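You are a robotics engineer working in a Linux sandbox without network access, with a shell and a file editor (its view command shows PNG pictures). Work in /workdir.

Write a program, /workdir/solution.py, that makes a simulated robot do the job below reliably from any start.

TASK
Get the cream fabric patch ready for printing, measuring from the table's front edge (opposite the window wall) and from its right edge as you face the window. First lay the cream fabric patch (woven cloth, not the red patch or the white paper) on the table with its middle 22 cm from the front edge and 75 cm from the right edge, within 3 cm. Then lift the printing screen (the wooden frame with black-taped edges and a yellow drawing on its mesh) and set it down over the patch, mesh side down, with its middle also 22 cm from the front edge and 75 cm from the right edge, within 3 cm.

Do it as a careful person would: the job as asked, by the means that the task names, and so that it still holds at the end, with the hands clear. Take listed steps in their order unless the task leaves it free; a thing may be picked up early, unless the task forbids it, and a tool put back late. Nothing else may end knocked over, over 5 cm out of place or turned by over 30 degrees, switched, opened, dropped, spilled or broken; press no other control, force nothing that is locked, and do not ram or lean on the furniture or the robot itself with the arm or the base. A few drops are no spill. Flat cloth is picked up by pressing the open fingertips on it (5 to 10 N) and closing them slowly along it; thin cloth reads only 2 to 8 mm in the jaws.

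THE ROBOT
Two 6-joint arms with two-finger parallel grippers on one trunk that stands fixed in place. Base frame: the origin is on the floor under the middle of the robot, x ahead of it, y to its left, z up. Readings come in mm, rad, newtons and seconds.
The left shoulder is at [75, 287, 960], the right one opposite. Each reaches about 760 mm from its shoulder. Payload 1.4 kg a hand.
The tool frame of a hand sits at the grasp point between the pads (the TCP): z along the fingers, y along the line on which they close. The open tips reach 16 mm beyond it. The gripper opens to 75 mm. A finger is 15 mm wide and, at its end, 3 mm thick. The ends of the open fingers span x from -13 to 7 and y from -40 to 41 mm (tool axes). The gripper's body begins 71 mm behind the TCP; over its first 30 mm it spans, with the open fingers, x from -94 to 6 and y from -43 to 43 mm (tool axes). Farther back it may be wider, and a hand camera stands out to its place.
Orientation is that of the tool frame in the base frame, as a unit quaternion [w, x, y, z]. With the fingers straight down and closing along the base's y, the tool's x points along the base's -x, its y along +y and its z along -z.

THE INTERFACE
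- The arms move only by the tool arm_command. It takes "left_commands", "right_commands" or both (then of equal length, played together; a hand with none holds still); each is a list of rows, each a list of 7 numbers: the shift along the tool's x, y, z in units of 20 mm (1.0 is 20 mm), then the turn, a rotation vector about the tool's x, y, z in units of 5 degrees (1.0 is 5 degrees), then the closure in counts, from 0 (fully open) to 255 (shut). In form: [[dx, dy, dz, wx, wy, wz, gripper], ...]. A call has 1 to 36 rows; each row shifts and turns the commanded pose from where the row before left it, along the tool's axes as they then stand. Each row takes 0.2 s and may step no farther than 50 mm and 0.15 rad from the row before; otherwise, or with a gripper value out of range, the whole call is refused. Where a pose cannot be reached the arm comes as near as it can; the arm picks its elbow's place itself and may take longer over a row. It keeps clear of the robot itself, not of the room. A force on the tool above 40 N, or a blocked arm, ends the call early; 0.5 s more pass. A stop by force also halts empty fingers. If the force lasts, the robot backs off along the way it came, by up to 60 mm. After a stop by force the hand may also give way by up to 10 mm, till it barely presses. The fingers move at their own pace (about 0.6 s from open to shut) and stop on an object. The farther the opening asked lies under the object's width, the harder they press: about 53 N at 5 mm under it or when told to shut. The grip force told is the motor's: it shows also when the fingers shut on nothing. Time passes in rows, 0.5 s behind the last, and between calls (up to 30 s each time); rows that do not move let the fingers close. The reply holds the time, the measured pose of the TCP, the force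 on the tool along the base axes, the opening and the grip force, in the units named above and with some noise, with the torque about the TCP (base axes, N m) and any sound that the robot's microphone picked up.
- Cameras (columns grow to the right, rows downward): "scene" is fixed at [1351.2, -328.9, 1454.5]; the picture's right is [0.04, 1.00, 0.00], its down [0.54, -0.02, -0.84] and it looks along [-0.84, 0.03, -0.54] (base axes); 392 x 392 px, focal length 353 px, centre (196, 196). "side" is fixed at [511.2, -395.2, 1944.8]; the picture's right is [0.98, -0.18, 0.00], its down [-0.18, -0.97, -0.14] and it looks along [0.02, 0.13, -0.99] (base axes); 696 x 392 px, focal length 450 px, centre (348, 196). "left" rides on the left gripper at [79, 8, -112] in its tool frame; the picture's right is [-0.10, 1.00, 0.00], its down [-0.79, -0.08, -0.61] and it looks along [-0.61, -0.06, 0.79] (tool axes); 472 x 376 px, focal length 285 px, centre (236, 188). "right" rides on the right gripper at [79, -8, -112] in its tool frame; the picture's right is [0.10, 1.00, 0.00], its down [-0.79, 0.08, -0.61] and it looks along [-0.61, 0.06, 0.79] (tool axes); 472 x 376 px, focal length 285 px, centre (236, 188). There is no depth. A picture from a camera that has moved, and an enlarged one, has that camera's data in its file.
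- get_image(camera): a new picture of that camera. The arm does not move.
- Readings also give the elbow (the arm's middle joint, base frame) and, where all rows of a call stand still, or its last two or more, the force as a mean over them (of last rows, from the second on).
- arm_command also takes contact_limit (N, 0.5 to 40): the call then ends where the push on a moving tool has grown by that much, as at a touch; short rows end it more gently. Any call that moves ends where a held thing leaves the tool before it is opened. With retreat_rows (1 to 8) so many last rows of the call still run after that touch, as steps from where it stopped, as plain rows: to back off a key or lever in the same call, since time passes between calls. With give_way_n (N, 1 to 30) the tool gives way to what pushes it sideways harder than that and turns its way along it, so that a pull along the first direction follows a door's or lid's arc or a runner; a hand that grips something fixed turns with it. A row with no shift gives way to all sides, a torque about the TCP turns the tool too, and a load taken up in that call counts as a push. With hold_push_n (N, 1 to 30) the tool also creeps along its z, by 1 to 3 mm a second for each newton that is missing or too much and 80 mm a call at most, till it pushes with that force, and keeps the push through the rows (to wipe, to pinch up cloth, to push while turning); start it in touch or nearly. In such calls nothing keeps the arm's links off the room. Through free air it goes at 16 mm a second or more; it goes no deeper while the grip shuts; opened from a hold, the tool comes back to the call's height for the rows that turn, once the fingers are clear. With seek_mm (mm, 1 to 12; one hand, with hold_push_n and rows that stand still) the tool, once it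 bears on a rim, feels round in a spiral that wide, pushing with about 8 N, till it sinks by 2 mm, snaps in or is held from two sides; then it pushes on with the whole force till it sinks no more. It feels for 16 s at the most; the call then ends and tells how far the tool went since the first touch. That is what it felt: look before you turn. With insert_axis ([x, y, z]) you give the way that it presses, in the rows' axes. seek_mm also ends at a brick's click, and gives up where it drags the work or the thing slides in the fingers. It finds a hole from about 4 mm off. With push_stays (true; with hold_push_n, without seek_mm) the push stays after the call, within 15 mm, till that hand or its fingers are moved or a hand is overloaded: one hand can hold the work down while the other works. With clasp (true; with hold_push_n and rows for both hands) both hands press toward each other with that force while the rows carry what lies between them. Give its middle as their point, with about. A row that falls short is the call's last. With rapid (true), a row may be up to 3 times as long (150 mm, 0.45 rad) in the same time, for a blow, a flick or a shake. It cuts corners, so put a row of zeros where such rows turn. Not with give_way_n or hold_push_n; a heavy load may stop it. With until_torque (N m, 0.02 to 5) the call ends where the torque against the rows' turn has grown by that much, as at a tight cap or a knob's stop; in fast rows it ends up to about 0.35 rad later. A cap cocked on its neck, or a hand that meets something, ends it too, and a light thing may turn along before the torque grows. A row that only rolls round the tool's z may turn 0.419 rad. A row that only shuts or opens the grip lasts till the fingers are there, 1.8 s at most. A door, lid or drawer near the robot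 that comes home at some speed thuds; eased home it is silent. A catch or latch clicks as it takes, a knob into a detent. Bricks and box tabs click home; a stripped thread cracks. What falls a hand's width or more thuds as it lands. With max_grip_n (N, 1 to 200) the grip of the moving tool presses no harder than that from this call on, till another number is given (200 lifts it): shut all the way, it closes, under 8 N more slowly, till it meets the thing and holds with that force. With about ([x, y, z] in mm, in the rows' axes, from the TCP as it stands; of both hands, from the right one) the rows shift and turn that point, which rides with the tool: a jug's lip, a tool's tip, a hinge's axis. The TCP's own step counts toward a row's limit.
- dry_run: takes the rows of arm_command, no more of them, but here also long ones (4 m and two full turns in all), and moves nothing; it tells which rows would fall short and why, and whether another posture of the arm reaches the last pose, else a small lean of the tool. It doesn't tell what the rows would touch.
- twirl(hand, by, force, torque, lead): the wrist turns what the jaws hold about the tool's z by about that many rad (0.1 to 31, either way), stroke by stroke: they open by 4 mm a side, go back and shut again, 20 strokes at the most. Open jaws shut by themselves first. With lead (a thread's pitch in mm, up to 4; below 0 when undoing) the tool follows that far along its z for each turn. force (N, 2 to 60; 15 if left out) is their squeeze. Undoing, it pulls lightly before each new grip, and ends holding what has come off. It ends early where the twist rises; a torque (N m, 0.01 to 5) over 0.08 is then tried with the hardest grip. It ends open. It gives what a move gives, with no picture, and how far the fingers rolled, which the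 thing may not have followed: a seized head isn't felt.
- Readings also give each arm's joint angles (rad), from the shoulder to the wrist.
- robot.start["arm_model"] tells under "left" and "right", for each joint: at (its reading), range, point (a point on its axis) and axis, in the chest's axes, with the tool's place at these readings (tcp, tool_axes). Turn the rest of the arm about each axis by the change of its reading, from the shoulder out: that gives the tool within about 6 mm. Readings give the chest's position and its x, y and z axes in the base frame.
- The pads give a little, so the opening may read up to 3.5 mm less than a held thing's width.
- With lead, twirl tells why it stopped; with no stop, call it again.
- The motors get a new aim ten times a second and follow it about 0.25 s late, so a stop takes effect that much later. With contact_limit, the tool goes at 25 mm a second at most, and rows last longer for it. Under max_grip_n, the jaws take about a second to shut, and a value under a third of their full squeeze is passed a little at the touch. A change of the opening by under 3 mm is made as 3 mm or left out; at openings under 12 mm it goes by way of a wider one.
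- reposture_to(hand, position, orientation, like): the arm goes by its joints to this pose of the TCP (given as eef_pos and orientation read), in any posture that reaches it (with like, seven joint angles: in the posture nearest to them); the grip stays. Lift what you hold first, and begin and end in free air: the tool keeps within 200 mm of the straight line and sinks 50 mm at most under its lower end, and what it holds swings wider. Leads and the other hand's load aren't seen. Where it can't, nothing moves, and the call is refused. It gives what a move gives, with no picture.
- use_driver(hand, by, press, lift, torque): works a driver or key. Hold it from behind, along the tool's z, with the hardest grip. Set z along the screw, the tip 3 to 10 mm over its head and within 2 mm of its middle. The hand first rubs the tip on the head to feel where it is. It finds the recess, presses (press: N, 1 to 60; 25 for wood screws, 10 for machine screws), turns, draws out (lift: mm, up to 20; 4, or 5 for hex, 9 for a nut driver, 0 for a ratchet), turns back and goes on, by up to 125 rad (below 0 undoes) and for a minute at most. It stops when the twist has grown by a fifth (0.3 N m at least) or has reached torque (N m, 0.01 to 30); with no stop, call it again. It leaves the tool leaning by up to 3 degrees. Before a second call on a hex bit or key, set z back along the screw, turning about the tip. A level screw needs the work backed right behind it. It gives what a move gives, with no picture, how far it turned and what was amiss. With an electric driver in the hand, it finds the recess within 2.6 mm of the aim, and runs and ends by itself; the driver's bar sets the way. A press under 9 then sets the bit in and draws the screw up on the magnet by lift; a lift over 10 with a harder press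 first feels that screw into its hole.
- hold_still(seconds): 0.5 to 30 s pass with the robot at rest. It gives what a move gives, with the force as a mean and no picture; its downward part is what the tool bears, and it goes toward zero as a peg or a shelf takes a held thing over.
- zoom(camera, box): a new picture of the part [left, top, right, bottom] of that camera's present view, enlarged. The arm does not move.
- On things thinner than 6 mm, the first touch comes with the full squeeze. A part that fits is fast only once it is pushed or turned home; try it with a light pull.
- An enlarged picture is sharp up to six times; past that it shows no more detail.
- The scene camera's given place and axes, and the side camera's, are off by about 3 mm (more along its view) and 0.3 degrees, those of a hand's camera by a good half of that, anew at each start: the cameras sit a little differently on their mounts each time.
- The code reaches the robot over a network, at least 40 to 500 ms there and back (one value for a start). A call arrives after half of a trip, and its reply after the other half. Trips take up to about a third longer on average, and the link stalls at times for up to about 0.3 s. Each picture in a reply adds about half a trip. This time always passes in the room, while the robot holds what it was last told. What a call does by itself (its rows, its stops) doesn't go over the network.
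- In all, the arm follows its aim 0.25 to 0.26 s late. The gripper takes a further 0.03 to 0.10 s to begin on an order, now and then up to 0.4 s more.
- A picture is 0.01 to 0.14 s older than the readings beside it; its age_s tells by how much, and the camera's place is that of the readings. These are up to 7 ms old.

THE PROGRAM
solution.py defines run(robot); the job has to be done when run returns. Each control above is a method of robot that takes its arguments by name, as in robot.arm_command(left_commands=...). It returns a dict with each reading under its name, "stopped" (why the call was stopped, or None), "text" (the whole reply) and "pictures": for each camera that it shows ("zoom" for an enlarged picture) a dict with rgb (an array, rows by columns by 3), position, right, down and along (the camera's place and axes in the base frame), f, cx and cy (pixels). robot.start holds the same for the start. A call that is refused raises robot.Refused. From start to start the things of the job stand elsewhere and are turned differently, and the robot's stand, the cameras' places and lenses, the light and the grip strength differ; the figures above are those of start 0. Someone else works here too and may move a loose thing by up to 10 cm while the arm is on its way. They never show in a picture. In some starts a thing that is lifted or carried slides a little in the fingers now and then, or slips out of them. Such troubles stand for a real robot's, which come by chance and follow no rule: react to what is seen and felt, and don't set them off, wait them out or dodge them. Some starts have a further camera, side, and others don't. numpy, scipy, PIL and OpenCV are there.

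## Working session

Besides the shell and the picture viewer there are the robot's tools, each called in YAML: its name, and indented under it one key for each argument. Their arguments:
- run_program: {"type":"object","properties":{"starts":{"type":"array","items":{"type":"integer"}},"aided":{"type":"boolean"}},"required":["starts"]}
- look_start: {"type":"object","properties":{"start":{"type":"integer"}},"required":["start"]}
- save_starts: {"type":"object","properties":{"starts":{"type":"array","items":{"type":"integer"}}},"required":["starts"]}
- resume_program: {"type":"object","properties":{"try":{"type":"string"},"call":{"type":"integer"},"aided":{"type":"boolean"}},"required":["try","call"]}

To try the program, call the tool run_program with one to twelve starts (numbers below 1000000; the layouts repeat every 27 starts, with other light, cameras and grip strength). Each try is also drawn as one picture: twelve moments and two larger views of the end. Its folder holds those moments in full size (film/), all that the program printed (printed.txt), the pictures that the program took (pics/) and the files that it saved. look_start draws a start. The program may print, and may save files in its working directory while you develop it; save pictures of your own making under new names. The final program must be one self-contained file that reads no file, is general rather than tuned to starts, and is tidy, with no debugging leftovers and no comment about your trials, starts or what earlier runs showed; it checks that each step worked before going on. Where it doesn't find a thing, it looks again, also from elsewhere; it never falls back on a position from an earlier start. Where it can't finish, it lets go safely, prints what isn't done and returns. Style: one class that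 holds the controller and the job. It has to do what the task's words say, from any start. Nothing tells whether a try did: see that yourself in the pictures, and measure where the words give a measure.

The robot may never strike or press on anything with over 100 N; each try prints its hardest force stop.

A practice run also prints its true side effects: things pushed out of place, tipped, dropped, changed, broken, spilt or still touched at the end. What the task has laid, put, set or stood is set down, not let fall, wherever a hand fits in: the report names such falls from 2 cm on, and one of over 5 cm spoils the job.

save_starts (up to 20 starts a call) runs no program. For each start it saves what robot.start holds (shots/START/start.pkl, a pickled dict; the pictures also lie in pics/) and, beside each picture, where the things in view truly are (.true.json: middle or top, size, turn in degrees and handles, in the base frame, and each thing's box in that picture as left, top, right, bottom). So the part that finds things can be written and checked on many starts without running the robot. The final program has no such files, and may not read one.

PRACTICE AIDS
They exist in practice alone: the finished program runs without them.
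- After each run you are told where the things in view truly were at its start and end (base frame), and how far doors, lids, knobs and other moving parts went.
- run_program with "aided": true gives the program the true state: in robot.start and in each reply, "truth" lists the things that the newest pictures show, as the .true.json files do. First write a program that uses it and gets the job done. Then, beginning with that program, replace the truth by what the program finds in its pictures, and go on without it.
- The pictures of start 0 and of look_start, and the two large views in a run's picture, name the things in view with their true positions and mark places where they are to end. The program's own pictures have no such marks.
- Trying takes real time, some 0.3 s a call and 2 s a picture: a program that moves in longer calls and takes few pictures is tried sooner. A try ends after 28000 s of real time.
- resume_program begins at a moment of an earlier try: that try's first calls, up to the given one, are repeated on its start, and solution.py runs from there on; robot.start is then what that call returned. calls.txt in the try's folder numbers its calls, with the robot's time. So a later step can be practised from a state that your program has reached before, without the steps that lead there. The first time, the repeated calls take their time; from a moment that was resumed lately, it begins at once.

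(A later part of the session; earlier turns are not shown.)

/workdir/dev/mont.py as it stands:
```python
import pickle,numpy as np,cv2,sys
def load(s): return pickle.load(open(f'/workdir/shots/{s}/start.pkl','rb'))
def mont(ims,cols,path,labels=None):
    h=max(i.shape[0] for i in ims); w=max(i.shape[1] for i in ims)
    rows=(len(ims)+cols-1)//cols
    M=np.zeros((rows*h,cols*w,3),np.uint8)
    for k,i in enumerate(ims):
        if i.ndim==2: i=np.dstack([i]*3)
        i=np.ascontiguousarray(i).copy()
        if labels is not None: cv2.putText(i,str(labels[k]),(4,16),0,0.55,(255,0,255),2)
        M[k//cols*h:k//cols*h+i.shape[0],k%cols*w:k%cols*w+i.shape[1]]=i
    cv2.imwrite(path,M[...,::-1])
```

```bash
cd /workdir; cat src/b_ctl.py
```

```text
class PrintingJob:
    """Controller of the two arms, and the job that they do."""

    def __init__(self, robot):
        self.robot = robot
        self.readings = dict(robot.start)
        self.lenses = {name: picture for name, picture in robot.start["pictures"].items()
                       if name not in HANDS}
        self.arms = {hand: self.arm_model(hand) for hand in HANDS}
        self.command = {hand: self.pose(hand) for hand in HANDS}
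        self.closure = {hand: OPEN for hand in HANDS}
        self.skew = {hand: np.eye(3) for hand in HANDS}   # turns a read hand into the true one
        self.alignment = {}                               # fixed camera: (seen pose, true pose)
        self.table = USUAL_TABLE_HEIGHT
        self.goal = self.patch = self.screen = None
        self.patch_laid = False

    # ------------------------------------------------------------ kinematics

    def arm_model(self, hand):
        model = {key: np.array(value, float)
                 for key, value in self.readings["arm_model"][hand].items()
                 if key in ("at", "range", "point", "axis", "tcp", "tool_axes")}
        chest = np.array(self.readings["chest position"])
        real = np.linalg.norm(model["axis"], axis=1) > 0
        axes = model["axis"][real]
        return {"real": real, "at": model["at"][real], "range": model["range"][real],
                "points": model["point"][real] + chest,
                "axes": axes / np.linalg.norm(axes, axis=1, keepdims=True),
                "tcp": model["tcp"] + chest, "tool": model["tool_axes"].T}

    def shoulder(self, hand):
        return self.arms[hand]["points"][0]

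    def chain(self, hand, angles):
        """The tool's pose at these joint angles, and the joints' points and axes."""
        arm = self.arms[hand]
        turns = Rotation.from_rotvec(arm["axes"] * (angles - arm["at"])[:, None]).as_matrix()
        rotation, shift, points, axes = np.eye(3), np.zeros(3), [], []
        for point, axis, joint in zip(arm["points"], arm["axes"], turns):
            points.append(rotation @ point + shift)
            axes.append(rotation @ axis)
            rotation, shift = rotation @ joint, rotation @ (point - joint @ point) + shift
        return (rotation @ arm["tcp"] + shift, rotation @ arm["tool"]), np.array(points), np.array(axes)

    def reaches(self, hand, *poses, spare=12):
        """Whether the hand gets to all these poses, with some mm to spare."""
        arm = self.arms[hand]
        angles = arm["at"]
        for position, rotation in poses:
            outward = at_height(position - self.shoulder(hand), 0)
            position = position + spare * outward / np.linalg.norm(outward)
            for _ in range(30):
                tool, points, axes = self.chain(hand, angles)
                error = np.r_[position - tool[0], 3.5 * turn_vector(rotation @ tool[1].T)]
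                if np.linalg.norm(error) < 1:
                    break
                jacobian = np.vstack([np.cross(axes, tool[0] - points).T, 200 * axes.T])
                step = jacobian.T @ np.linalg.solve(jacobian @ jacobian.T + 25 * np.eye(6), error)
                angles = np.clip(angles + step * min(1, 0.4 / np.abs(step).max()), *arm["range"].T)
            else:
                return False
        return True

    # ------------------------------------------------------------ motion

    def pose(self, hand):
        w, x, y, z = self.readings[hand + "_orientation"]
        return (np.array(self.readings[hand + "_eef_pos"], float),
                Rotation.from_quat([x, y, z, w]).as_matrix())

    def width(self, hand):
        return self.readings[hand + "_grip_width"]

    def send(self, hand, rows, **options):
        """Play rows; False if they were stopped or fell short."""
        for first in range(0, len(rows), 36):
            batch = np.array(rows[first:first + 36], float).tolist()
            reply = self.robot.arm_command(**{hand + "_commands": batch}, **options)
            self.readings.update(reply)
            if reply["stopped"] or "out of reach" in reply["text"]:
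                self.command[hand] = self.pose(hand)
                return False
        return True

    def move(self, hand, *poses, step=35, **options):
        """Command the hand along straight lines through the poses, step mm a row."""
        rows = []
        for position, rotation in poses:
            start, facing = self.command[hand]
            swing = turn_vector(facing.T @ rotation)
            count = int(max(np.linalg.norm(position - start), 5 * np.linalg.norm(swing)) / step) + 1
            for row in range(count):
                shift = (facing @ turn(*swing * row / count)).T @ (position - start) / count
                rows.append([*shift / 20, *swing / count / 5, self.closure[hand]])
            self.command[hand] = position, rotation
        return self.send(hand, rows, **options)

    def compensated(self, hand, pose):
        """The command that brings the hand to a pose if it keeps sagging as it does now."""
        position, rotation = self.pose(hand)
        return (self.command[hand][0] + pose[0] - position,
                pose[1] @ rotation.T @ self.command[hand][1])

    def grip(self, hand, closure, rows=1):
        """Open or close the jaws evenly over so many rows."""
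        closures = [*np.linspace(self.closure[hand], closure, rows + 1)[1:], closure]
        self.closure[hand] = closure
        return self.send(hand, [[0] * 6 + [value] for value in closures])

    def settle(self, hand, pose, **options):
        """Move to a pose, making up for the sag of the soft joints."""
        return self.move(hand, self.compensated(hand, pose), **options)

    def as_read(self, hand, position, rotation):
        """The reading at which the hand truly has this pose."""
        return position, self.skew[hand].T @ rotation

    def rise(self, hand):
        """Lift the fingertips straight off whatever lies on the table."""
        position, rotation = self.pose(hand)
        if position[2] < self.table + 70:
            self.move(hand, (at_height(position, self.table + 75), rotation), step=12)

    def travel(self, hand, pose):
        """Take the empty hand to a pose, well above the things on the table."""
        self.rise(hand)
        self.closure[hand] = OPEN
        if not self.move(hand, pose) and gap(self.pose(hand)[0], pose[0]) > 30:
            x, y, z, w = Rotation.from_matrix(pose[1]).as_quat().tolist()
            self.readings.update(self.robot.reposture_to(
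                hand=hand, position=pose[0].tolist(), orientation=[w, x, y, z]))
            self.command[hand] = pose

    def rest(self, hand):
        """Draw the hand back, clear of the work and of the other arm."""
        place = at_height(self.shoulder(hand) + [190, 0, 0], self.table + 160)
        if gap(self.pose(hand)[0], place) > 30:
            self.travel(hand, (place, hand_rotation(0, 5)))

    def press(self, hand, pose, depth):
        """Lower the fingertips till the table holds them depth mm above their command."""
        # Tilted fingers creep forward as the wrist gives, so the command is drawn back.
        position = pose[0] + 0.8 * depth * at_height(pose[1][:, 2], 0)
        position = pose[0] - (position - pose[0])
        height = pose[0][2]
        for _ in range(4):
            self.move(hand, (at_height(position, height - depth), pose[1]), step=5)
            height = self.pose(hand)[0][2]
            if abs(height - self.command[hand][0][2] - depth) < 4:
                break
        return height

    # ------------------------------------------------------------ seeing

    def own_bodies(self, camera):
        """Convex pieces of the robot that may stand in a camera's view."""
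        bodies = []
        for hand in HANDS:
            position, rotation = self.pose(hand)
            finger = np.array([[-13, 0, 16], [7, 2, 16], [-50, 0, -55], [18, 0, -55],
                               [-50, 12, -55], [18, 18, -55]]) + [0, self.width(hand) / 2, 0]
            for side in (1, -1):
                bodies.append((position + finger * [1, side, 1] @ rotation.T, 3 if camera == hand else 10))
            if camera != hand:
                angles = np.array(self.readings[hand + "_joint angles"])[self.arms[hand]["real"]]
                joints = self.chain(hand, angles)[1]
                palm = np.array([[x, y, -80] for x in (-80, 0) for y in (-35, 35)])
                bodies.append((np.vstack([position + palm @ rotation.T, joints[-1]]), 35))
                bodies.append((position + np.array([[0, 0, -100], [85, 0, -115]]) @ rotation.T, 30))
                bodies += [(joints[i:i + 2], 62) for i in range(len(joints) - 1)]
        return bodies

    def view(self, camera, picture=None):
        """A picture with its layer of paleness, blind where the robot shows."""
        picture = picture or self.robot.get_image(camera=camera)["pictures"][camera]
        rgb = picture["rgb"].astype(np.float32)
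        view = dict(picture, name=camera, pale=np.log(np.minimum(rgb[..., 1], rgb.mean(-1)) + 20))
        if camera in HANDS:
            view["pale"][int(0.72 * len(rgb)):] = np.nan   # the gripper's own body
        return self.aligned(hidden_behind(view, self.own_bodies(camera)))

    def aligned(self, view):
        return moved_view(view, *self.alignment[view["name"]]) if view["name"] in self.alignment else view

    def room_views(self):
        return [self.view(camera) for camera in self.lenses]

    def close_views(self, pose, size):
        """Enlarged views of a level rectangle, from the fixed cameras that have it in sight."""
        views = []
        for camera, lens in self.lenses.items():
            pixels, limit = project(lens, corners(pose, size)), lens["rgb"].shape[1::-1]
            low, high = (np.clip(p, 0, limit) for p in (pixels.min(0) - 8, pixels.max(0) + 8))
            if min(high - low) > 20:
                reply = self.robot.zoom(camera=camera, box=[int(v) for v in (*low, *high)])
                views.append(self.view(camera, reply["pictures"]["zoom"]))
        return views

    def look_toward(self, hand, point, tilt):
        """Hold the hand's camera over the table so that it sees this point."""
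        heading, height = bearing(self.shoulder(hand), point), self.table + 160 + 3 * tilt
        rotation = hand_rotation(heading, tilt)
        distance = np.clip(gap(point, self.shoulder(hand)) - 150 - 3.5 * tilt, 170, 300 + 3 * tilt)
        self.travel(hand, (at_height(self.shoulder(hand) + distance * direction(heading), height), rotation))

    def hand_looks(self, hand):
        """The hand's view, once for each skew that the hand may have."""
        view, tcp = self.view(hand), self.pose(hand)[0]
        for roll, pitch in [(0, 0), (3, 3), (-3, 3), (3, -3), (-3, -3)]:
            yield [moved_view(view, (tcp, np.eye(3)), (tcp, turn(roll, pitch, 0) @ self.skew[hand]))]

    def looks(self, last, size):
        """Sets of views in which to seek a thing, from the quickest look to the most laborious."""
        if last is None:
            yield [self.view(camera, picture) for camera, picture in self.lenses.items()]
        else:
            yield self.close_views(last, size + 200)
            yield from self.hand_looks(min(HANDS, key=lambda hand: gap(self.pose(hand)[0], last[0])))
        for hand in HANDS:
            self.rest(hand)
        yield self.room_views()
        for heading in (0, -35, 35):
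            for hand in HANDS:
                self.look_toward(hand, self.shoulder(hand) + 550 * direction(heading), 25)
                yield from self.hand_looks(hand)
                self.rest(hand)

    def register(self, hand, shape, pose, play=(8, 8, 8, 5, 5, 5)):
        """Find a thing of known pose in the hand's camera, whose own pose is only roughly read.

        Returns the view, the thing's pose in it and the match.
        """
        view, tcp = self.view(hand), self.pose(hand)[0]
        return view, *fit([view], shape, swing_onto(view, shape, pose, tcp), play, tcp)

    # ------------------------------------------------------------ finding

    def find_screen(self):
        """Update the pose of the lying screen; returns the views that show it."""
        for views in self.looks(self.screen, SCREEN_SIZE):
            for score, pose in search(views, SCREEN_SHAPE, self.table + SCREEN_HEIGHT, 2):
                pose, match = fit(views, SCREEN_SHAPE, pose, (30, 30, 6, 1, 1, 10))
                if score > 0.45 and match > 0.5 and yellow_inside(views, pose):
                    self.screen = pose[0], turn(0, 0, heading_of(pose[1]))
                    return views
        raise RuntimeError("the printing screen is not to be seen")

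    def patch_in(self, views):
        """The pose of the evenly pale rectangle that best passes for the patch, or None."""
        best, best_pose = 0.2, None
        for score, pose in search(views, PATCH_SHAPE, self.table + 1, 5):
            outline, match = cloth_corners(views, pose)
            along = outline[0] - outline[1] + outline[3] - outline[2]
            pose = outline.mean(0), turn(0, 0, bearing(np.zeros(2), along))
            size = area(outline) / PATCH_SIZE.prod()
            score *= match * evenly_pale(views, pose, PATCH_SIZE * 0.9) ** 3 * (0.55 < size < 1.12)
            if score > best and min(gap(pose[0], self.shoulder(hand)) for hand in HANDS) < 760:
                best, best_pose, self.patch_outline = score, pose, outline
        return best_pose

    def find_patch(self):
        """Update the pose and the outline of the patch; returns the views that show it."""
        for views in self.looks(self.patch, PATCH_SIZE):
            views = [hidden_behind(view, [(screen_body(self.screen), 6)]) for view in views]
            pose = self.patch_in(views)
            if pose:
                self.patch = pose
                return views
        raise RuntimeError("the cream patch is not to be seen")

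    def align_cameras(self):
        """Take the table's height from the screen's size, and make the fixed cameras agree on it."""
        poses, weights = {}, []
        for view in self.close_views(self.screen, SCREEN_SIZE + 40):
            pose, match = fit([view], SCREEN_SHAPE, self.screen, (30, 30, 40, 0.001, 0.001, 10))
            if match > 0.7:
                ray = view["position"] - pose[0]
                poses[view["name"]] = pose
                weights.append((ray[2] / (ray @ ray)) ** 2)
        if poses:
            middle = np.average([pose[0] for pose in poses.values()], 0, weights)
            self.alignment = {name: (pose, (middle, pose[1])) for name, pose in poses.items()}
            self.screen, self.table = (middle, self.screen[1]), middle[2] - SCREEN_HEIGHT

    def edge_view(self, hand, point, tilt, shape, pose):
        """The hand's view toward a point, placed by a known thing in it; empty if that fails."""
        self.look_toward(hand, point, tilt)
        view, seen, match = self.register(hand, shape, pose)
        return [moved_view(view, seen, pose)] if match > 0.6 else []

    def measure_goal(self):
        """Find the table's front and right edges, and from them the place."""
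        views = []
        for aside in (130, 260, 0):
            fixed = self.find_screen()
            self.find_patch()
            fresh = (self.edge_view("left", self.patch[0], 0, PATCH_SHAPE, self.patch)
                     + self.edge_view("right", self.screen[0] - [0, aside, 0], 25,
                                      traced_shape(fixed, SCREEN_SHAPE, self.screen), self.screen)
                     + self.room_views())
            things = [(screen_body(self.screen), 10), (corners(self.patch, PATCH_SIZE), 10)]
            views = [view for view in views if view["name"] in HANDS]
            views += [hidden_behind(view, things) for view in fresh]
            both = np.array([self.screen[0], self.patch[0]])
            origin = np.array([both[:, 0].min(), both[:, 1].mean(), self.table])
            half = np.ptp(both[:, 1]) / 2 + 350
            front, front_votes = agreed_edge(views, origin, 180, (-half, half), 450)
            if not front_votes:
                continue
            outward, rightward, _ = turn(0, 0, front[1]).T
            origin = origin + (front[0] - FROM_FRONT) * outward
            origin = origin + rightward * ((both - origin) @ rightward).max()
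            right, right_votes = agreed_edge(views, origin, front[1] + 90, (-200, 500), 700)
            if right_votes:
                self.goal = origin + (right[0] - FROM_RIGHT) * rightward, turn(0, 0, front[1] - 180)
                if min(front_votes, right_votes) > 1:
                    return
        if self.goal is None:
            raise RuntimeError("the table's front and right edges are not to be seen")
```

```bash
cd /workdir; cat src/c_job.py; cat dev/mk.sh dev/dbg.py dev/main.py dev/lg.sh
```

```text
    # ------------------------------------------------------------ the patch

    def plan_on_patch(self, offsets, shift):
        """Hand, rotation, offset from the patch's middle and the most of the shift within reach.

        The offsets, toward the hand's shoulder, are tried in their order.
        """
        for share in np.arange(1, 0.25, -0.1):
            for back in offsets:
                for tilt in (15, 20, 25, 30, 35):
                    for hand in HANDS:
                        ends = [self.patch[0], self.patch[0] + share * shift]
                        heading = bearing(self.shoulder(hand),
                                          max(ends, key=lambda end: gap(end, self.shoulder(hand))))
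                        rotation, offset = hand_rotation(heading, tilt), -back * direction(heading)
                        if self.reaches(hand, *((at_height(end + offset, self.table + CARRY_CLOTH), rotation)
                                                for end in ends)):
                            return hand, rotation, offset, share * shift
        return None

    def press_on_patch(self, hand, rotation, offset):
        """Set both open fingertips level on the patch; None if it has been moved meanwhile.

        Returns the pose of the hand on the cloth, as it reads.
        """
        self.rest(other(hand))
        planned, ahead = self.patch[0], at_height(rotation[:, 2], 0)
        hover = planned - 120 * ahead / np.linalg.norm(ahead)
        self.travel(hand, (at_height(hover, self.table + 150), rotation))
        views = self.find_patch()
        if gap(self.patch[0], planned) > 15 or gap(self.pose(hand)[0], hover) > 30:
            return None
        shape = outline_shape(self.patch_outline, self.patch)
        _, seen, match = self.register(hand, traced_shape(views, shape, self.patch), self.patch)
        middle, tcp = self.patch[0], self.pose(hand)[0]
        if match > 0.55:
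            self.skew[hand] = self.patch[1] @ seen[1].T
            middle = tcp + self.skew[hand] @ (seen[0] - tcp)
        pose = self.as_read(hand, middle + offset + FINGERTIP * UP, rotation)
        self.move(hand, shifted(pose, 35 * UP))
        self.find_patch()
        if gap(self.patch[0], planned) > 20 or gap(self.pose(hand)[0], pose[0]) > 30:
            return None
        return at_height(pose[0], self.press(hand, pose, cloth_depth(rotation))), pose[1]

    def leave_patch(self, hand):
        """Lift the open fingers off the cloth and draw them back out of the view."""
        self.rise(hand)
        position, rotation = self.pose(hand)
        ahead = at_height(rotation[:, 2], 0)
        self.travel(hand, (at_height(position - 130 * ahead / np.linalg.norm(ahead), self.table + 150), rotation))

    def carry_patch(self, hand, rotation, offset, shift):
        """Pinch the patch up by its middle, carry it low and spread it out again."""
        pose = self.press_on_patch(hand, rotation, offset)
        if pose is None:
            return False
        self.grip(hand, SHUT, rows=12)
        lifted = shifted(pose, (CARRY_CLOTH - FINGERTIP) * UP)
        held = self.width(hand) > 0.8 and self.move(hand, lifted, step=6) and self.width(hand) > 0.8
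        if held:
            self.move(hand, shifted(lifted, shift), step=12)
            pose = at_height(self.command[hand][0], pose[0][2]), pose[1]
        # Opened under the same light pressure, the fingertips undo the fold that they made.
        self.press(hand, pose, cloth_depth(rotation))
        self.grip(hand, OPEN, rows=12)
        self.leave_patch(hand)
        self.patch = at_height(pose[0] - offset, self.table + 1), self.patch[1]
        return held

    def slide_patch(self, hand, rotation, offset, shift):
        """Draw the patch over the table under both fingertips."""
        if self.press_on_patch(hand, rotation, offset) is None:
            return
        end = shifted(self.pose(hand), shift)
        self.settle(hand, end, step=6)
        self.settle(hand, (at_height(end[0], self.pose(hand)[0][2]), self.pose(hand)[1]), step=6)
        self.leave_patch(hand)
        self.patch = shifted(self.patch, shift)

    def lay_patch(self):
        """Bring the patch flat to the place."""
        for attempt in range(10):
            self.find_patch()
            shift = at_height(self.goal[0] - self.patch[0], 0)
            miss, flatness = np.linalg.norm(shift), area(self.patch_outline) / PATCH_SIZE.prod()
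            if miss < 10 + 1.5 * attempt and flatness > 0.94 - 0.01 * attempt:
                return
            plan = miss > 70 and self.plan_on_patch((0, 15), shift)
            if plan:
                self.carry_patch(*plan)
                continue
            plan = self.plan_on_patch((0, 20, 40, 60), shift)
            if not plan:
                raise RuntimeError("the patch lies out of reach")
            self.slide_patch(*plan)
        raise RuntimeError("the patch does not lie flat at its place")

    # ------------------------------------------------------------ the screen

    def grasp_pose(self, screen, tilt):
        """The hand on the near bar, with one finger inside the frame and the tips on the table."""
        return (handle(screen) + (FINGERTIP - SCREEN_HEIGHT) * UP,
                hand_rotation(heading_of(screen[1]) + 90, tilt))

    def can_hold(self, screen, tilt):
        """Whether the hand reaches the screen here, empty and also sagging under it."""
        position, rotation = self.grasp_pose(screen, tilt)
        laden = position + (CARRY_SCREEN + 20) * UP + 15 * screen[1][:, 0], turn(0, -8, 0) @ rotation
        return self.reaches("right", (position + 45 * UP, rotation), laden, spare=8)

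    def plan_screen(self, target):
        """The tilt of the grip and where to carry the screen with it: if need be, not all the way."""
        for stop in (target, self.beside(), shifted(self.beside(), -60 * self.goal[1][:, 0])):
            for tilt in (10, 15, 5, 20, 0, 25, 30):
                if gap(stop[0], self.screen[0]) > 10 + 50 * (stop is not target) \
                        and self.can_hold(self.screen, tilt) and self.can_hold(stop, tilt):
                    return tilt, stop
        return None

    def beside(self):
        """The screen's pose next to the place, where it leaves the patch in view."""
        return shifted(self.goal, self.goal[1] @ [-15, -BESIDE, SCREEN_HEIGHT])

    def take_screen(self, tilt):
        """Grip the near bar; returns the hand's pose with the screen lying level in it, or None."""
        hand, planned = "right", self.screen
        self.rest("left")
        position, rotation = self.grasp_pose(planned, tilt)
        self.travel(hand, (position + 100 * UP - 60 * direction(bearing(self.shoulder(hand), position)), rotation))
        self.move(hand, (position + 50 * UP, rotation))
        self.find_screen()
        if gap(self.screen[0], planned[0]) > 15 or gap(self.pose(hand)[0], position) > 30:
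            return None
        position, rotation = self.grasp_pose(self.screen, tilt)
        tcp = self.pose(hand)[0]
        _, seen, match = self.register(hand, SCREEN_SHAPE, self.screen, (10, 5, 5, 3, 3, 4))
        if match > 0.5:
            across = self.screen[1][:, 0]
            position = position + across * np.clip((handle(seen) - handle(self.screen)) @ across, -15, 15)
            rotation = turn(0, 0, heading_of(seen[1]) - heading_of(self.screen[1])) @ rotation
        height = self.press(hand, (position, rotation), 14)
        self.move(hand, (at_height(position, height - 4), rotation), step=6)
        self.grip(hand, SHUT, rows=4)
        if not self.holds_bar():
            self.release(hand)
            return None
        for _ in range(2):   # let the bar set the hand straight
            self.move(hand, self.pose(hand), step=5)
        return self.pose(hand)

    def holds_bar(self):
        return abs(self.width("right") - BAR_WIDTH) < 6

    def release(self, hand):
        self.grip(hand, OPEN, rows=3)
        self.rise(hand)

    def hand_for(self, screen):
        """The hand's pose that gives the held screen this pose."""
        hand, held = self.pose("right"), self.screen
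        rotation = screen[1] @ held[1].T
        return screen[0] + rotation @ (hand[0] - held[0]), rotation @ hand[1]

    def guide_screen(self, screen, step):
        """Move the held screen to a pose; False if it leaves the fingers."""
        before = self.pose("right")
        self.settle("right", self.hand_for(screen), step=step)
        after = self.pose("right")
        rotation = after[1] @ before[1].T
        self.screen = after[0] + rotation @ (self.screen[0] - before[0]), rotation @ self.screen[1]
        return self.holds_bar()

    def watch_screen(self, play):
        """Correct the pose of the held screen by the fixed cameras."""
        views = self.close_views(self.screen, SCREEN_SIZE + 80)
        pose, match = fit(views, SCREEN_SHAPE, self.screen, play, handle(self.screen))
        if match > 0.5:
            self.screen = pose
        return match > 0.5

    def carry_screen(self, stop):
        """Lift the gripped screen a little, carry it level to the stop and set it down."""
        hand = "right"
        self.watch_screen(ON_TABLE)
        flex = turn(*LOAD_FLEX * self.screen[1][:, 1])
        self.screen = handle(self.screen) + flex @ (self.screen[0] - handle(self.screen)), flex @ self.screen[1]
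        lying = at_height(handle(self.screen), self.table + SCREEN_HEIGHT) + 139 * direction(heading_of(self.screen[1])), turn(0, 0, heading_of(self.screen[1]))
        for height in (0.6, 1, 1):
            if not self.guide_screen(shifted(lying, height * CARRY_SCREEN * UP), 5):
                return
        self.watch_screen(IN_HAND)
        ahead = self.goal[1][:, 0]
        corner = lying[0] + ahead * min(0, (stop[0] - lying[0]) @ ahead)
        for place in (corner, stop[0], stop[0]):
            if not self.guide_screen((place + CARRY_SCREEN * UP, stop[1]), 12):
                return
        self.watch_screen(IN_HAND)
        for height in (15, 8):
            if not self.guide_screen(shifted(stop, height * UP), 5):
                return
        self.watch_screen(IN_HAND)
        self.guide_screen(shifted(stop, 4 * UP), 4)
        # As the table takes the weight the joints spring back, so the command gives up its lead.
        position, rotation = self.hand_for(stop)
        self.move(hand, (position - 4 * UP, turn(*LOAD_FLEX * stop[1][:, 1]) @ rotation), step=3)
        self.screen = stop
        self.watch_screen(ON_TABLE)

    def bring_screen(self, target):
        for attempt in range(7):
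            self.find_screen()
            if gap(self.screen[0], target[0]) < 14 + 1.5 * attempt:
                return
            plan = self.plan_screen(target)
            if not plan:
                raise RuntimeError("the screen lies out of reach")
            if self.take_screen(plan[0]):
                self.carry_screen(plan[1])
                self.release("right")
        raise RuntimeError("the screen does not lie at its place")

    # ------------------------------------------------------------ the job

    def work(self):
        self.find_screen()
        self.align_cameras()
        self.measure_goal()
        self.lay_patch()
        self.bring_screen(shifted(self.goal, self.goal[1] @ [0, -8, SCREEN_HEIGHT]))
        for hand in HANDS:
            self.rest(hand)
#!/bin/bash
# usage: mk.sh HIDE(True/False) [tail]
cd /workdir; (cat src/a_geo.py src/b_ctl.py src/c_job.py dev/dbg.py; echo "HIDE=$1"; cat ${2:-dev/main.py}) > solution.py; python3 -m py_compile solution.py

# ======== development wrapper
import types, time
np.set_printoptions(precision=1,suppress=True,linewidth=220)
LOG=[]
def log(*a): LOG.append(' '.join(str(x) for x in a)); open('log.txt','a').write(LOG[-1]+'\n')
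class Spy:
    def __init__(s,robot,hide_side=False):
        s.r=robot; s.start=dict(robot.start); s.Refused=robot.Refused; s.truth={}; s.n=0; s.job=None; s.upd(robot.start)
        if hide_side: s.start['pictures']={k:v for k,v in s.start['pictures'].items() if k!='side'}
    def upd(s,r):
        t=r.get('truth') or []
        if isinstance(t,dict): t=t.get('things',[])
        for x in t: s.truth[x['name']]=x
        return t
    def __getattr__(s,n):
        f=getattr(s.r,n)
        def g(**kw):
            r=f(**kw); s.n+=1; t=s.upd(r)
            if n in('arm_command','reposture_to'):
                import sys
                fr=sys._getframe(1); names=[]
                while fr and len(names)<3:
                    if fr.f_code.co_name not in('send','run','<listcomp>'): names.append(fr.f_code.co_name)
                    fr=fr.f_back
                for h in HANDS:
                    if h+'_commands' in kw:
                        w,x,y,z=r[h+'_orientation']; R=Rotation.from_quat([x,y,z,w]).as_matrix(); p=np.array(r[h+'_eef_pos']); cp,cR=s.job.command[h]
                        extra=[l for l in r['text'].split('\n') if not l.startswith(('left_','right_','chest','clock')) and 'joints allow' not in l]
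                        log(f"  #{s.n}[{r['clock']}] {'<'.join(names[:2])} {h[0]} p={p} dp={p-cp} dR={turn_vector(R@cR.T)} F={np.array(r[h+'_contact_force'])} M={r[h+'_moment']} w={r[h+'_grip_width']} gf={r[h+'_grip_force']} {r['stopped'] or ''} {extra or ''}")
            else:
                o=''
                for x in t:
                    if x['name']=='fabric patch':
                        c=np.array(x['own_corners']); d=c[1]-c[0]+c[2]-c[3]
                        o+=f" patch {x['centre']} open {x['lies_open']} top {x['top_z']} yaw {np.degrees(np.arctan2(d[1],d[0])):.0f}"
                    if x['name']=='printing screen': o+=f" screen {x['centre']} yaw {x['yaw']+90} tilt {x['tilt']} z {x['foot_top_z']}"
                log(f"  #{s.n} {n} {kw.get('camera')}{o}")
            return r
        return g

def spy_on(names):
    for n in names:
        def wrap(f,n=n):
            def g(self,*a,**k):
                r=f(self,*a,**k); T=self.robot.truth; o=''
                P=lambda p: f"{p[0]} {turn_vector(p[1])}"
                def err(name,p):
                    return f" err {p[0]-np.array(T[name]['centre'])-(9*UP if 'scr' in name else 0)}" if name in T else ''
                if n in('find_screen','watch_screen','align_cameras'): o=P(self.screen)+err('printing screen',self.screen)+(f' ok={r}' if n=='watch_screen' else '')
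                if n=='find_patch': o=P(self.patch)+err('fabric patch',self.patch)+f" area {area(self.patch_outline)/PATCH_SIZE.prod():.2f} by {[v['name'] for v in r]}"
                if n=='measure_goal':
                    o=P(self.goal)
                    if 'work table' in T: t=T['work table']['centre']; o+=f" err {self.goal[0]-[t[0]-445,t[1]-16,850]}"
                if n=='register': E=a[2][1]@r[1][1].T; tcp=self.pose(a[0])[0]; o=f"{a[0]} m {r[2]:.2f} skew {turn_vector(E)} d {tcp+E@(r[1][0]-tcp)-a[2][0]}"
                if n=='plan_on_patch': o=r and f"{r[0]} tilt {np.degrees(np.arccos(-r[1][2,2])):.0f} off {r[2]} shift {r[3]} of {a[1]}"
                if n=='plan_screen': o=r and f"tilt {r[0]} stop {r[1][0]}"
                if n in('carry_patch','take_screen'): o=bool(r)
                log(f'{n}: {o}'); return r
            return g
        setattr(PrintingJob,n,wrap(getattr(PrintingJob,n)))
spy_on([n for n in 'find_screen watch_screen align_cameras find_patch measure_goal register plan_on_patch plan_screen carry_patch slide_patch take_screen carry_screen smooth_patch draw_screen'.split() if hasattr(PrintingJob,n)])
_fe=first_edge
def first_edge(view,*a):
    r=_fe(view,*a); log('   edge',view['name'],round(a[1]),r and (a[0]+r[0]*direction(a[1])).round(),r and float(r[1])); return r
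def run(robot):
    spy=Spy(robot,HIDE); j=spy.job=PrintingJob(spy)
    try: j.work()
    except RuntimeError as e: print('FAILED',e); log('FAILED',e)
    j.room_views()
#!/bin/bash
# lg.sh RUNDIR [grep -v pattern]
cat /workdir/runs/$1/log.txt | sed -E 's/ M=\[[^]]*\]//; s/ gf=[0-9.]+//; s/\[ +/[/g; s/ +/ /g; s/move<//; s/ \]/]/g' | uniq -f3
```

```bash
cd /workdir; dev/lg.sh 012_start7 | grep -v edge | cut -c1-190 | head -70; ls runs/012_start7 runs/012_start7/pics | head -80
```

```text
find_screen: [539.3 -402.1 857.8] [0. 0. 0.4] err [-0.7 5.9 -10.2]
 #1 zoom scene patch [551.0, 221.0, 851.0] open 1.0 top 851.0 yaw -3 screen [540.0, -408.0, 859.0] yaw 0.0 tilt 0 z [850.0, 868.0]
align_cameras: [538.4 -403. 864.8] [0. 0. 0.4] err [-1.6 5. -3.2]
 #3 zoom scene patch [551.0, 221.0, 851.0] open 1.0 top 851.0 yaw -3 screen [540.0, -408.0, 859.0] yaw 0.0 tilt 0 z [850.0, 868.0]
find_screen: [538.4 -402.9 865.1] [0. 0. 0.1] err [-1.6 5.1 -2.9]
find_patch: [549.7 224.7 847.8] [0. 0. -2.3] err [-1.3 3.7 -3.2] area 1.00 by ['scene', 'side']
 #5[4.8] travel l p=[353.9 253.2 1007.1] dp=[-2.7 -1.3 0.3] dR=[-0.1 0.2 0.6] F=[-7.5 0.9 -4.4] w=75.1 
 #6 get_image left patch [551.0, 221.0, 851.0] open 1.0 top 851.0 yaw -3 screen [540.0, -408.0, 859.0] yaw 0.0 tilt 0 z [850.0, 868.0]
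register: left m 1.00 skew [-1.3 -5.9 -0.8] d [1. -0.1 0.7]
 #7[8.4] travel r p=[325. -429.7 1081.8] dp=[0.1 -0.8 0.] dR=[0.3 0.1 -0.3] F=[-3.8 2.4 -5.3] w=75.1 
 #8 get_image right patch [551.0, 221.0, 851.0] open 1.0 top 851.0 yaw -3 screen [540.0, -408.0, 859.0] yaw 0.0 tilt 0 z [850.0, 868.0]
register: right m 0.99 skew [3.2 -1.4 -2.] d [-1.9 -3. 3.4]
 #9 get_image scene patch [551.0, 221.0, 851.0] open 1.0 top 851.0 yaw -3 screen [540.0, -408.0, 859.0] yaw 0.0 tilt 0 z [850.0, 868.0]
measure_goal: [618.1 42.5 846.8] [0. 0. 1.] err [-1.9 4.5 -3.2]
 #11 zoom scene patch [551.0, 221.0, 851.0] open 1.0 top 851.0 yaw -3 screen [540.0, -408.0, 859.0] yaw 0.0 tilt 0 z [850.0, 868.0]
find_patch: [552.2 224.6 847.8] [0. 0. -2.4] err [1.2 3.6 -3.2] area 1.00 by ['scene', 'side']
plan_on_patch: left tilt 35 off [-13.6 6.3 0.] shift [65.9 -182.1 0.] of [65.9 -182.1 0.]
 #13[13.2] travel r p=[254.7 -300.8 1007.6] dp=[4.6 -0.9 0.8] dR=[0.1 -0.2 0.2] F=[3.2 -1. 2.1] w=75.1 
 #14[15.3] travel l p=[444.1 274.2 995.8] dp=[0.8 -0.7 -1.] dR=[0.1 0.7 0.3] F=[6.8 -1.8 3.] w=75.1 
 #15 zoom scene patch [551.0, 221.0, 851.0] open 1.0 top 851.0 yaw -3 screen [540.0, -408.0, 859.0] yaw 0.0 tilt 0 z [850.0, 868.0]
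find_patch: [552.1 224.6 847.8] [0. 0. -2.5] err [1.1 3.6 -3.2] area 1.00 by ['scene', 'side']
 #17 get_image left patch [551.0, 221.0, 851.0] open 1.0 top 851.0 yaw -3 screen [540.0, -408.0, 859.0] yaw 0.0 tilt 0 z [850.0, 868.0]
register: left m 1.00 skew [0.6 -6.8 -1.1] d [4.4 -4.9 -10.4]
 #18[19.1] press_on_patch l p=[536.7 228. 889.2] dp=[-6.2 2. -0.1] dR=[-0.1 0.7 -0.1] F=[-6. 1.5 -1.7] w=75.1 
 #19 zoom scene patch [551.0, 221.0, 851.0] open 1.0 top 851.0 yaw -3 screen [540.0, -408.0, 859.0] yaw 0.0 tilt 0 z [850.0, 868.0]
find_patch: [551.4 226. 847.8] [0. 0. -3.2] err [0.4 5. -3.2] area 1.01 by ['scene', 'side']
 #21[24.0] press l p=[552.5 226.7 853.1] dp=[19.2 -4.8 27.1] dR=[-1.6 -5. -0.3] F=[1.2 -0.2 6.3] w=75.1 
 #22[44.0] grip<carry_patch l p=[554.7 227.2 852.8] dp=[21.4 -4.3 26.8] dR=[-1.3 -5.5 -0.4] F=[-1.2 0.3 4.7] w=2.3 
 #23[46.9] carry_patch l p=[539.6 228.3 877.1] dp=[-3.3 2.3 -9.] dR=[0.2 1.1 -0.1] F=[-1.8 0.5 -3.9] w=2.3 
 #24[50.9] carry_patch l p=[596.2 68.7 882.1] dp=[-12.6 24.7 -4.] dR=[0.6 1.4 -0.2] F=[0.5 0.7 -0.9] w=2.3 ["left hand out of reach, approached as far as the arm can: row 16 (row 16: the arm
 #25[54.2] press l p=[608.1 62.5 861.1] dp=[21.5 -11.6 36.3] dR=[-2.8 -6.5 -0.1] F=[-11.5 6.2 3.] w=2.3 
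 #26[55.4] press l p=[603.8 64.9 855.2] dp=[17.2 -9.2 22.4] dR=[-1.9 -4.7 -0.] F=[-11.3 5.2 0.7] w=2.3 
 #27[56.5] press l p=[604.4 64.4 854.6] dp=[17.8 -9.7 27.7] dR=[-2. -5. -0.] F=[-2.2 1.2 4.] w=2.3 
 #28[60.1] grip<carry_patch l p=[608.5 61.3 855.4] dp=[21.9 -12.8 28.5] dR=[-2.9 -6.2 0.1] F=[1.8 -0.4 4.1] w=74.8 
 #29[62.8] rise l p=[613.2 57.8 917.7] dp=[4.7 -3.5 -4.1] dR=[-0.2 -1. 0.] F=[8.1 -3.6 0.3] w=75.1 
 #30[64.5] travel l p=[503.1 113. 991.8] dp=[4.4 -6.3 -5.] dR=[-0.8 -1.6 0.4] F=[5.2 -2.5 -0.4] w=75.1 
carry_patch: True
 #31 zoom scene patch [609.0, 56.0, 860.0] open 0.57 top 881.0 yaw -24 screen [540.0, -408.0, 859.0] yaw 0.0 tilt 0 z [850.0, 868.0]
 #34[72.0] travel l p=[253.3 292.7 1000.7] dp=[3.2 -7.4 -6.1] dR=[-0.9 -2.2 0.6] F=[2.8 -1.6 3.4] w=75.1 
 #35 get_image scene patch [609.0, 56.0, 860.0] open 0.57 top 881.0 yaw -24 screen [540.0, -408.0, 859.0] yaw 0.0 tilt 0 z [850.0, 868.0]
 #37[75.3] travel l p=[366.8 295.8 1074.7] dp=[-5.8 -4.3 -7.1] dR=[-0.8 -0.7 0.3] F=[1. 0.8 1.] w=75.1 
 #38 get_image left patch [609.0, 56.0, 860.0] open 0.57 top 881.0 yaw -24 screen [540.0, -408.0, 859.0] yaw 0.0 tilt 0 z [850.0, 868.0]
 #39[80.5] travel l p=[253. 295.3 999.8] dp=[2.9 -4.8 -7.] dR=[-0.5 -2. 0.3] F=[3.6 -0.3 2.6] w=75.1 
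 #40[82.5] travel r p=[372.3 -301.6 1079.4] dp=[-0.3 -1.7 -2.4] dR=[-0.2 0.4 0.2] F=[3.1 -1.7 2.5] w=75.1 
 #41 get_image right patch [609.0, 56.0, 860.0] open 0.57 top 881.0 yaw -24 screen [540.0, -408.0, 859.0] yaw 0.0 tilt 0 z [850.0, 868.0]
find_patch: [637.4 119.9 847.8] [0. 0. -23.] err [28.4 63.9 -12.2] area 0.86 by ['right']
plan_on_patch: left tilt 35 off [-13.6 6.3 0.] shift [-19.4 -77.4 0.] of [-19.4 -77.4 0.]
 #42[87.1] travel r p=[252.4 -299.7 1007.1] dp=[2.3 0.2 0.3] dR=[0.2 -0. -0.2] F=[3.9 1.1 3.2] w=75.1 
 #43[89.7] travel l p=[525.8 169.4 996.9] dp=[-2.7 -0.8 0.1] dR=[-0.5 -1.2 1.] F=[-8.1 2.1 -3.4] w=75.1 
 #44 zoom scene patch [609.0, 56.0, 860.0] open 0.57 top 881.0 yaw -24 screen [540.0, -408.0, 859.0] yaw 0.0 tilt 0 z [850.0, 868.0]
find_patch: [312. -114.3 847.8] [0. 0. -86.8] err [-297. -170.3 -12.2] area 1.02 by ['scene', 'side']
carry_patch: False
 #46 zoom scene patch [609.0, 56.0, 860.0] open 0.57 top 881.0 yaw -24 screen [540.0, -408.0, 859.0] yaw 0.0 tilt 0 z [850.0, 868.0]
find_patch: [638.4 79.7 847.8] [0. 0. -19.9] err [29.4 23.7 -12.2] area 1.02 by ['scene', 'side']
plan_on_patch: left tilt 35 off [-18.7 7.1 0.] shift [-20.3 -37.1 0.] of [-20.3 -37.1 0.]
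 #48[93.9] travel l p=[527. 116.8 997.9] dp=[0.7 -5.6 1.1] dR=[-0.9 -1.5 -0.2] F=[-8.2 3.6 -3.4] w=75.1 
 #49 zoom scene patch [609.0, 56.0, 860.0] open 0.57 top 881.0 yaw -24 screen [540.0, -408.0, 859.0] yaw 0.0 tilt 0 z [850.0, 868.0]
 #52[101.5] travel l p=[253.8 294.8 998.6] dp=[3.7 -5.3 -8.2] dR=[-0.2 -2.1 0.2] F=[4.8 0.4 2.5] w=75.1 
 #53 get_image scene patch [609.0, 56.0, 860.0] open 0.57 top 881.0 yaw -24 screen [540.0, -408.0, 859.0] yaw 0.0 tilt 0 z [850.0, 868.0]
 #55[104.7] travel l p=[367.6 296.2 1072.8] dp=[-5. -3.9 -9.] dR=[-0.7 -0.7 0.4] F=[-4.4 -0.7 -4.3] w=75.1 
 #56 get_image left patch [609.0, 56.0, 860.0] open 0.57 top 881.0 yaw -24 screen [540.0, -408.0, 859.0] yaw 0.0 tilt 0 z [850.0, 868.0]
 #57[109.7] travel l p=[256.1 295.1 999.8] dp=[6. -5. -7.] dR=[-0.5 -1.8 0.1] F=[3.9 1.4 2.9] w=75.1 
 #58[111.5] travel r p=[370.7 -299.3 1081.2] dp=[-1.9 0.6 -0.6] dR=[-0. 0.2 0.1] F=[-5.9 -0.4 -5.] w=75.1 
 #59 get_image right patch [609.0, 56.0, 860.0] open 0.57 top 881.0 yaw -24 screen [540.0, -408.0, 859.0] yaw 0.0 tilt 0 z [850.0, 868.0]
find_patch: [639. 119.3 847.8] [0. 0. -23.2] err [30. 63.3 -12.2] area 0.86 by ['right']
slide_patch: 
 #60 zoom scene patch [609.0, 56.0, 860.0] open 0.57 top 881.0 yaw -24 screen [540.0, -408.0, 859.0] yaw 0.0 tilt 0 z [850.0, 868.0]
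find_patch: [309.8 -114.8 847.8] [0. 0. -84.7] err [-299.2 -170.8 -12.2] area 1.05 by ['scene', 'side']
plan_on_patch: left tilt 35 off [-13.6 6.3 0.] shift [308.3 157.4 0.] of [308.3 157.4 0.]
 #62[117.6] travel r p=[251.8 -298.3 1007.7] dp=[1.7 1.6 0.9] dR=[0.2 -0.3 -0.1] F=[3.4 0.5 2.] w=75.1 
runs/012_start7:
calls.txt
film
film.png
log.txt
pics
printed.txt
solution.py

runs/012_start7/pics:
000_left.json
000_left.png
000_right.json
000_right.png
000_scene.json
000_scene.png
000_side.json
000_side.png
001_zoom.json
001_zoom.png
002_zoom.json
002_zoom.png
003_zoom.json
003_zoom.png
004_zoom.json
004_zoom.png
006_left.json
006_left.png
009_right.json
009_right.png
010_scene.json
010_scene.png
011_side.json
011_side.png
012_zoom.json
012_zoom.png
013_zoom.json
013_zoom.png
017_zoom.json
017_zoom.png
018_zoom.json
018_zoom.png
019_left.json
019_left.png
021_zoom.json
021_zoom.png
022_zoom.json
022_zoom.png
038_zoom.json
038_zoom.png
039_zoom.json
039_zoom.png
040_left.json
040_left.png
043_scene.json
043_scene.png
044_side.json
044_side.png
046_left.json
046_left.png
050_right.json
050_right.png
054_zoom.json
054_zoom.png
055_zoom.json
055_zoom.png
056_zoom.json
056_zoom.png
057_zoom.json
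057_zoom.png
060_zoom.json
060_zoom.png
061_zoom.json
061_zoom.png
062_left.json
062_left.png
065_scene.json
065_scene.png
066_side.json
066_side.png
```

```bash
cd /workdir; dev/lg.sh 012_start6 | grep -v edge | cut -c1-190 | head -50; cat dev/pm.py; ls runs/012_start6/pics | grep png
```

```text
find_screen: [678.7 -437.6 873.] [0. 0. 0.1] err [-3.3 2.4 5.]
 #1 zoom scene patch [551.0, 121.0, 851.0] open 1.0 top 851.0 yaw -3 screen [682.0, -440.0, 859.0] yaw 0.0 tilt 0 z [850.0, 868.0]
align_cameras: [678.8 -437.8 871.3] [0. 0. 0.1] err [-3.2 2.2 3.3]
 #3 zoom scene patch [551.0, 121.0, 851.0] open 1.0 top 851.0 yaw -3 screen [682.0, -440.0, 859.0] yaw 0.0 tilt 0 z [850.0, 868.0]
find_screen: [678.8 -437.9 871.1] [0. 0. 0.1] err [-3.2 2.1 3.1]
find_patch: [549.8 120. 854.3] [0. 0. -2.9] err [-1.2 -1. 3.3] area 1.00 by ['scene', 'side']
 #5[4.0] travel l p=[340.6 195.4 1013.4] dp=[-0.9 -1.1 0.1] dR=[0.1 -0.4 0.1] F=[-4.8 1. -2.5] w=75.1 
 #6 get_image left patch [551.0, 121.0, 851.0] open 1.0 top 851.0 yaw -3 screen [682.0, -440.0, 859.0] yaw 0.0 tilt 0 z [850.0, 868.0]
register: left m 1.00 skew [1.8 1.1 -0.1] d [0. -6.6 -1.]
 #7[6.7] travel r p=[402.7 -448.1 1090.2] dp=[-1.4 0.9 1.9] dR=[-0.2 0.2 -0.6] F=[-6.2 1.8 -6.5] w=75.1 
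 #8 get_image right patch [551.0, 121.0, 851.0] open 1.0 top 851.0 yaw -3 screen [682.0, -440.0, 859.0] yaw 0.0 tilt 0 z [850.0, 868.0]
register: right m 0.99 skew [-0.6 -0.5 0.8] d [6.8 0.2 -4.4]
 #9 get_image scene patch [551.0, 121.0, 851.0] open 1.0 top 851.0 yaw -3 screen [682.0, -440.0, 859.0] yaw 0.0 tilt 0 z [850.0, 868.0]
measure_goal: [617.4 -60.1 853.3] [0. 0. 0.2] err [-2.6 1.9 3.3]
 #11 zoom scene patch [551.0, 121.0, 851.0] open 1.0 top 851.0 yaw -3 screen [682.0, -440.0, 859.0] yaw 0.0 tilt 0 z [850.0, 868.0]
find_patch: [549.6 120.2 854.3] [0. 0. -2.7] err [-1.4 -0.8 3.3] area 0.99 by ['scene', 'side']
plan_on_patch: left tilt 35 off [-13.2 7.2 0.] shift [40.7 -108.2 0.] of [67.8 -180.4 0.]
 #13[11.3] travel r p=[251.5 -299.8 1015.2] dp=[1.6 0.3 1.9] dR=[0.1 -0.5 0.1] F=[3.8 -0.8 3.] w=75.1 
 #14[13.2] travel l p=[444.1 177. 1001.8] dp=[-0. -0.5 -1.5] dR=[0.4 0.7 0.3] F=[1.3 -0.8 2.3] w=75.1 
 #15 zoom scene patch [551.0, 121.0, 851.0] open 1.0 top 851.0 yaw -3 screen [682.0, -440.0, 859.0] yaw 0.0 tilt 0 z [850.0, 868.0]
find_patch: [549.6 120.2 854.3] [0. 0. -2.7] err [-1.4 -0.8 3.3] area 0.99 by ['scene', 'side']
 #17 get_image left patch [551.0, 121.0, 851.0] open 1.0 top 851.0 yaw -3 screen [682.0, -440.0, 859.0] yaw 0.0 tilt 0 z [850.0, 868.0]
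register: left m 1.00 skew [2.3 2.7 0.7] d [-0.3 -2. 4.]
 #18[16.2] press_on_patch l p=[533.4 127.5 914.1] dp=[-2.7 2.2 3.9] dR=[0.2 -0.1 0.] F=[1.3 1.3 0.8] w=75.1 
 #19 zoom scene patch [551.0, 121.0, 851.0] open 1.0 top 851.0 yaw -3 screen [682.0, -440.0, 859.0] yaw 0.0 tilt 0 z [850.0, 868.0]
find_patch: [779.5 -160. 854.3] [0. 0. -40.] err [228.5 -281. 3.3] area 0.99 by ['left']
carry_patch: False
 #22 zoom scene patch [551.0, 121.0, 851.0] open 1.0 top 851.0 yaw -3 screen [682.0, -440.0, 859.0] yaw 0.0 tilt 0 z [850.0, 868.0]
find_patch: [780.1 -160.4 854.3] [0. 0. -40.1] err [229.1 -281.4 3.3] area 1.00 by ['left']
plan_on_patch: None
FAILED the patch lies out of reach
 #25 get_image scene patch [551.0, 121.0, 851.0] open 1.0 top 851.0 yaw -3 screen [682.0, -440.0, 859.0] yaw 0.0 tilt 0 z [850.0, 868.0]
import sys,glob; sys.path.insert(0,'/workdir/dev')
from mont import *
d=glob.glob('/workdir/runs/'+sys.argv[1]+'*')[0]
fs=sorted(f for f in glob.glob(d+'/pics/*.png') if '/000_' not in f)
cols=int(sys.argv[2]) if len(sys.argv)>2 else 4
if len(sys.argv)>3:
    a,b=map(int,sys.argv[3].split(':')); fs=[f for f in fs if a<=int(f.split('/')[-1][:3])<=b]
ims=[cv2.imread(f)[...,::-1] for f in fs]
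ims=[i if i.shape[1]<500 else cv2.resize(i,None,fx=.68,fy=.68,interpolation=cv2.INTER_AREA) for i in ims]
mont(ims,cols,'/workdir/dev/v/a.png',[f.split('/')[-1][:-4] for f in fs])
000_left.png
000_right.png
000_scene.png
000_side.png
001_zoom.png
002_zoom.png
003_zoom.png
004_zoom.png
006_left.png
009_right.png
010_scene.png
011_side.png
012_zoom.png
013_zoom.png
017_zoom.png
018_zoom.png
019_left.png
021_zoom.png
022_zoom.png
023_left.png
024_zoom.png
026_zoom.png
027_left.png
028_scene.png
029_side.png
```

```bash
cd /workdir; python3 dev/pm.py 012_start6 3 17:24; cp dev/v/a.png dev/v/a6.png; python3 dev/pm.py 012_start7 3 17:46; cp dev/v/a.png dev/v/a7.png
```

```text
(no output)
```

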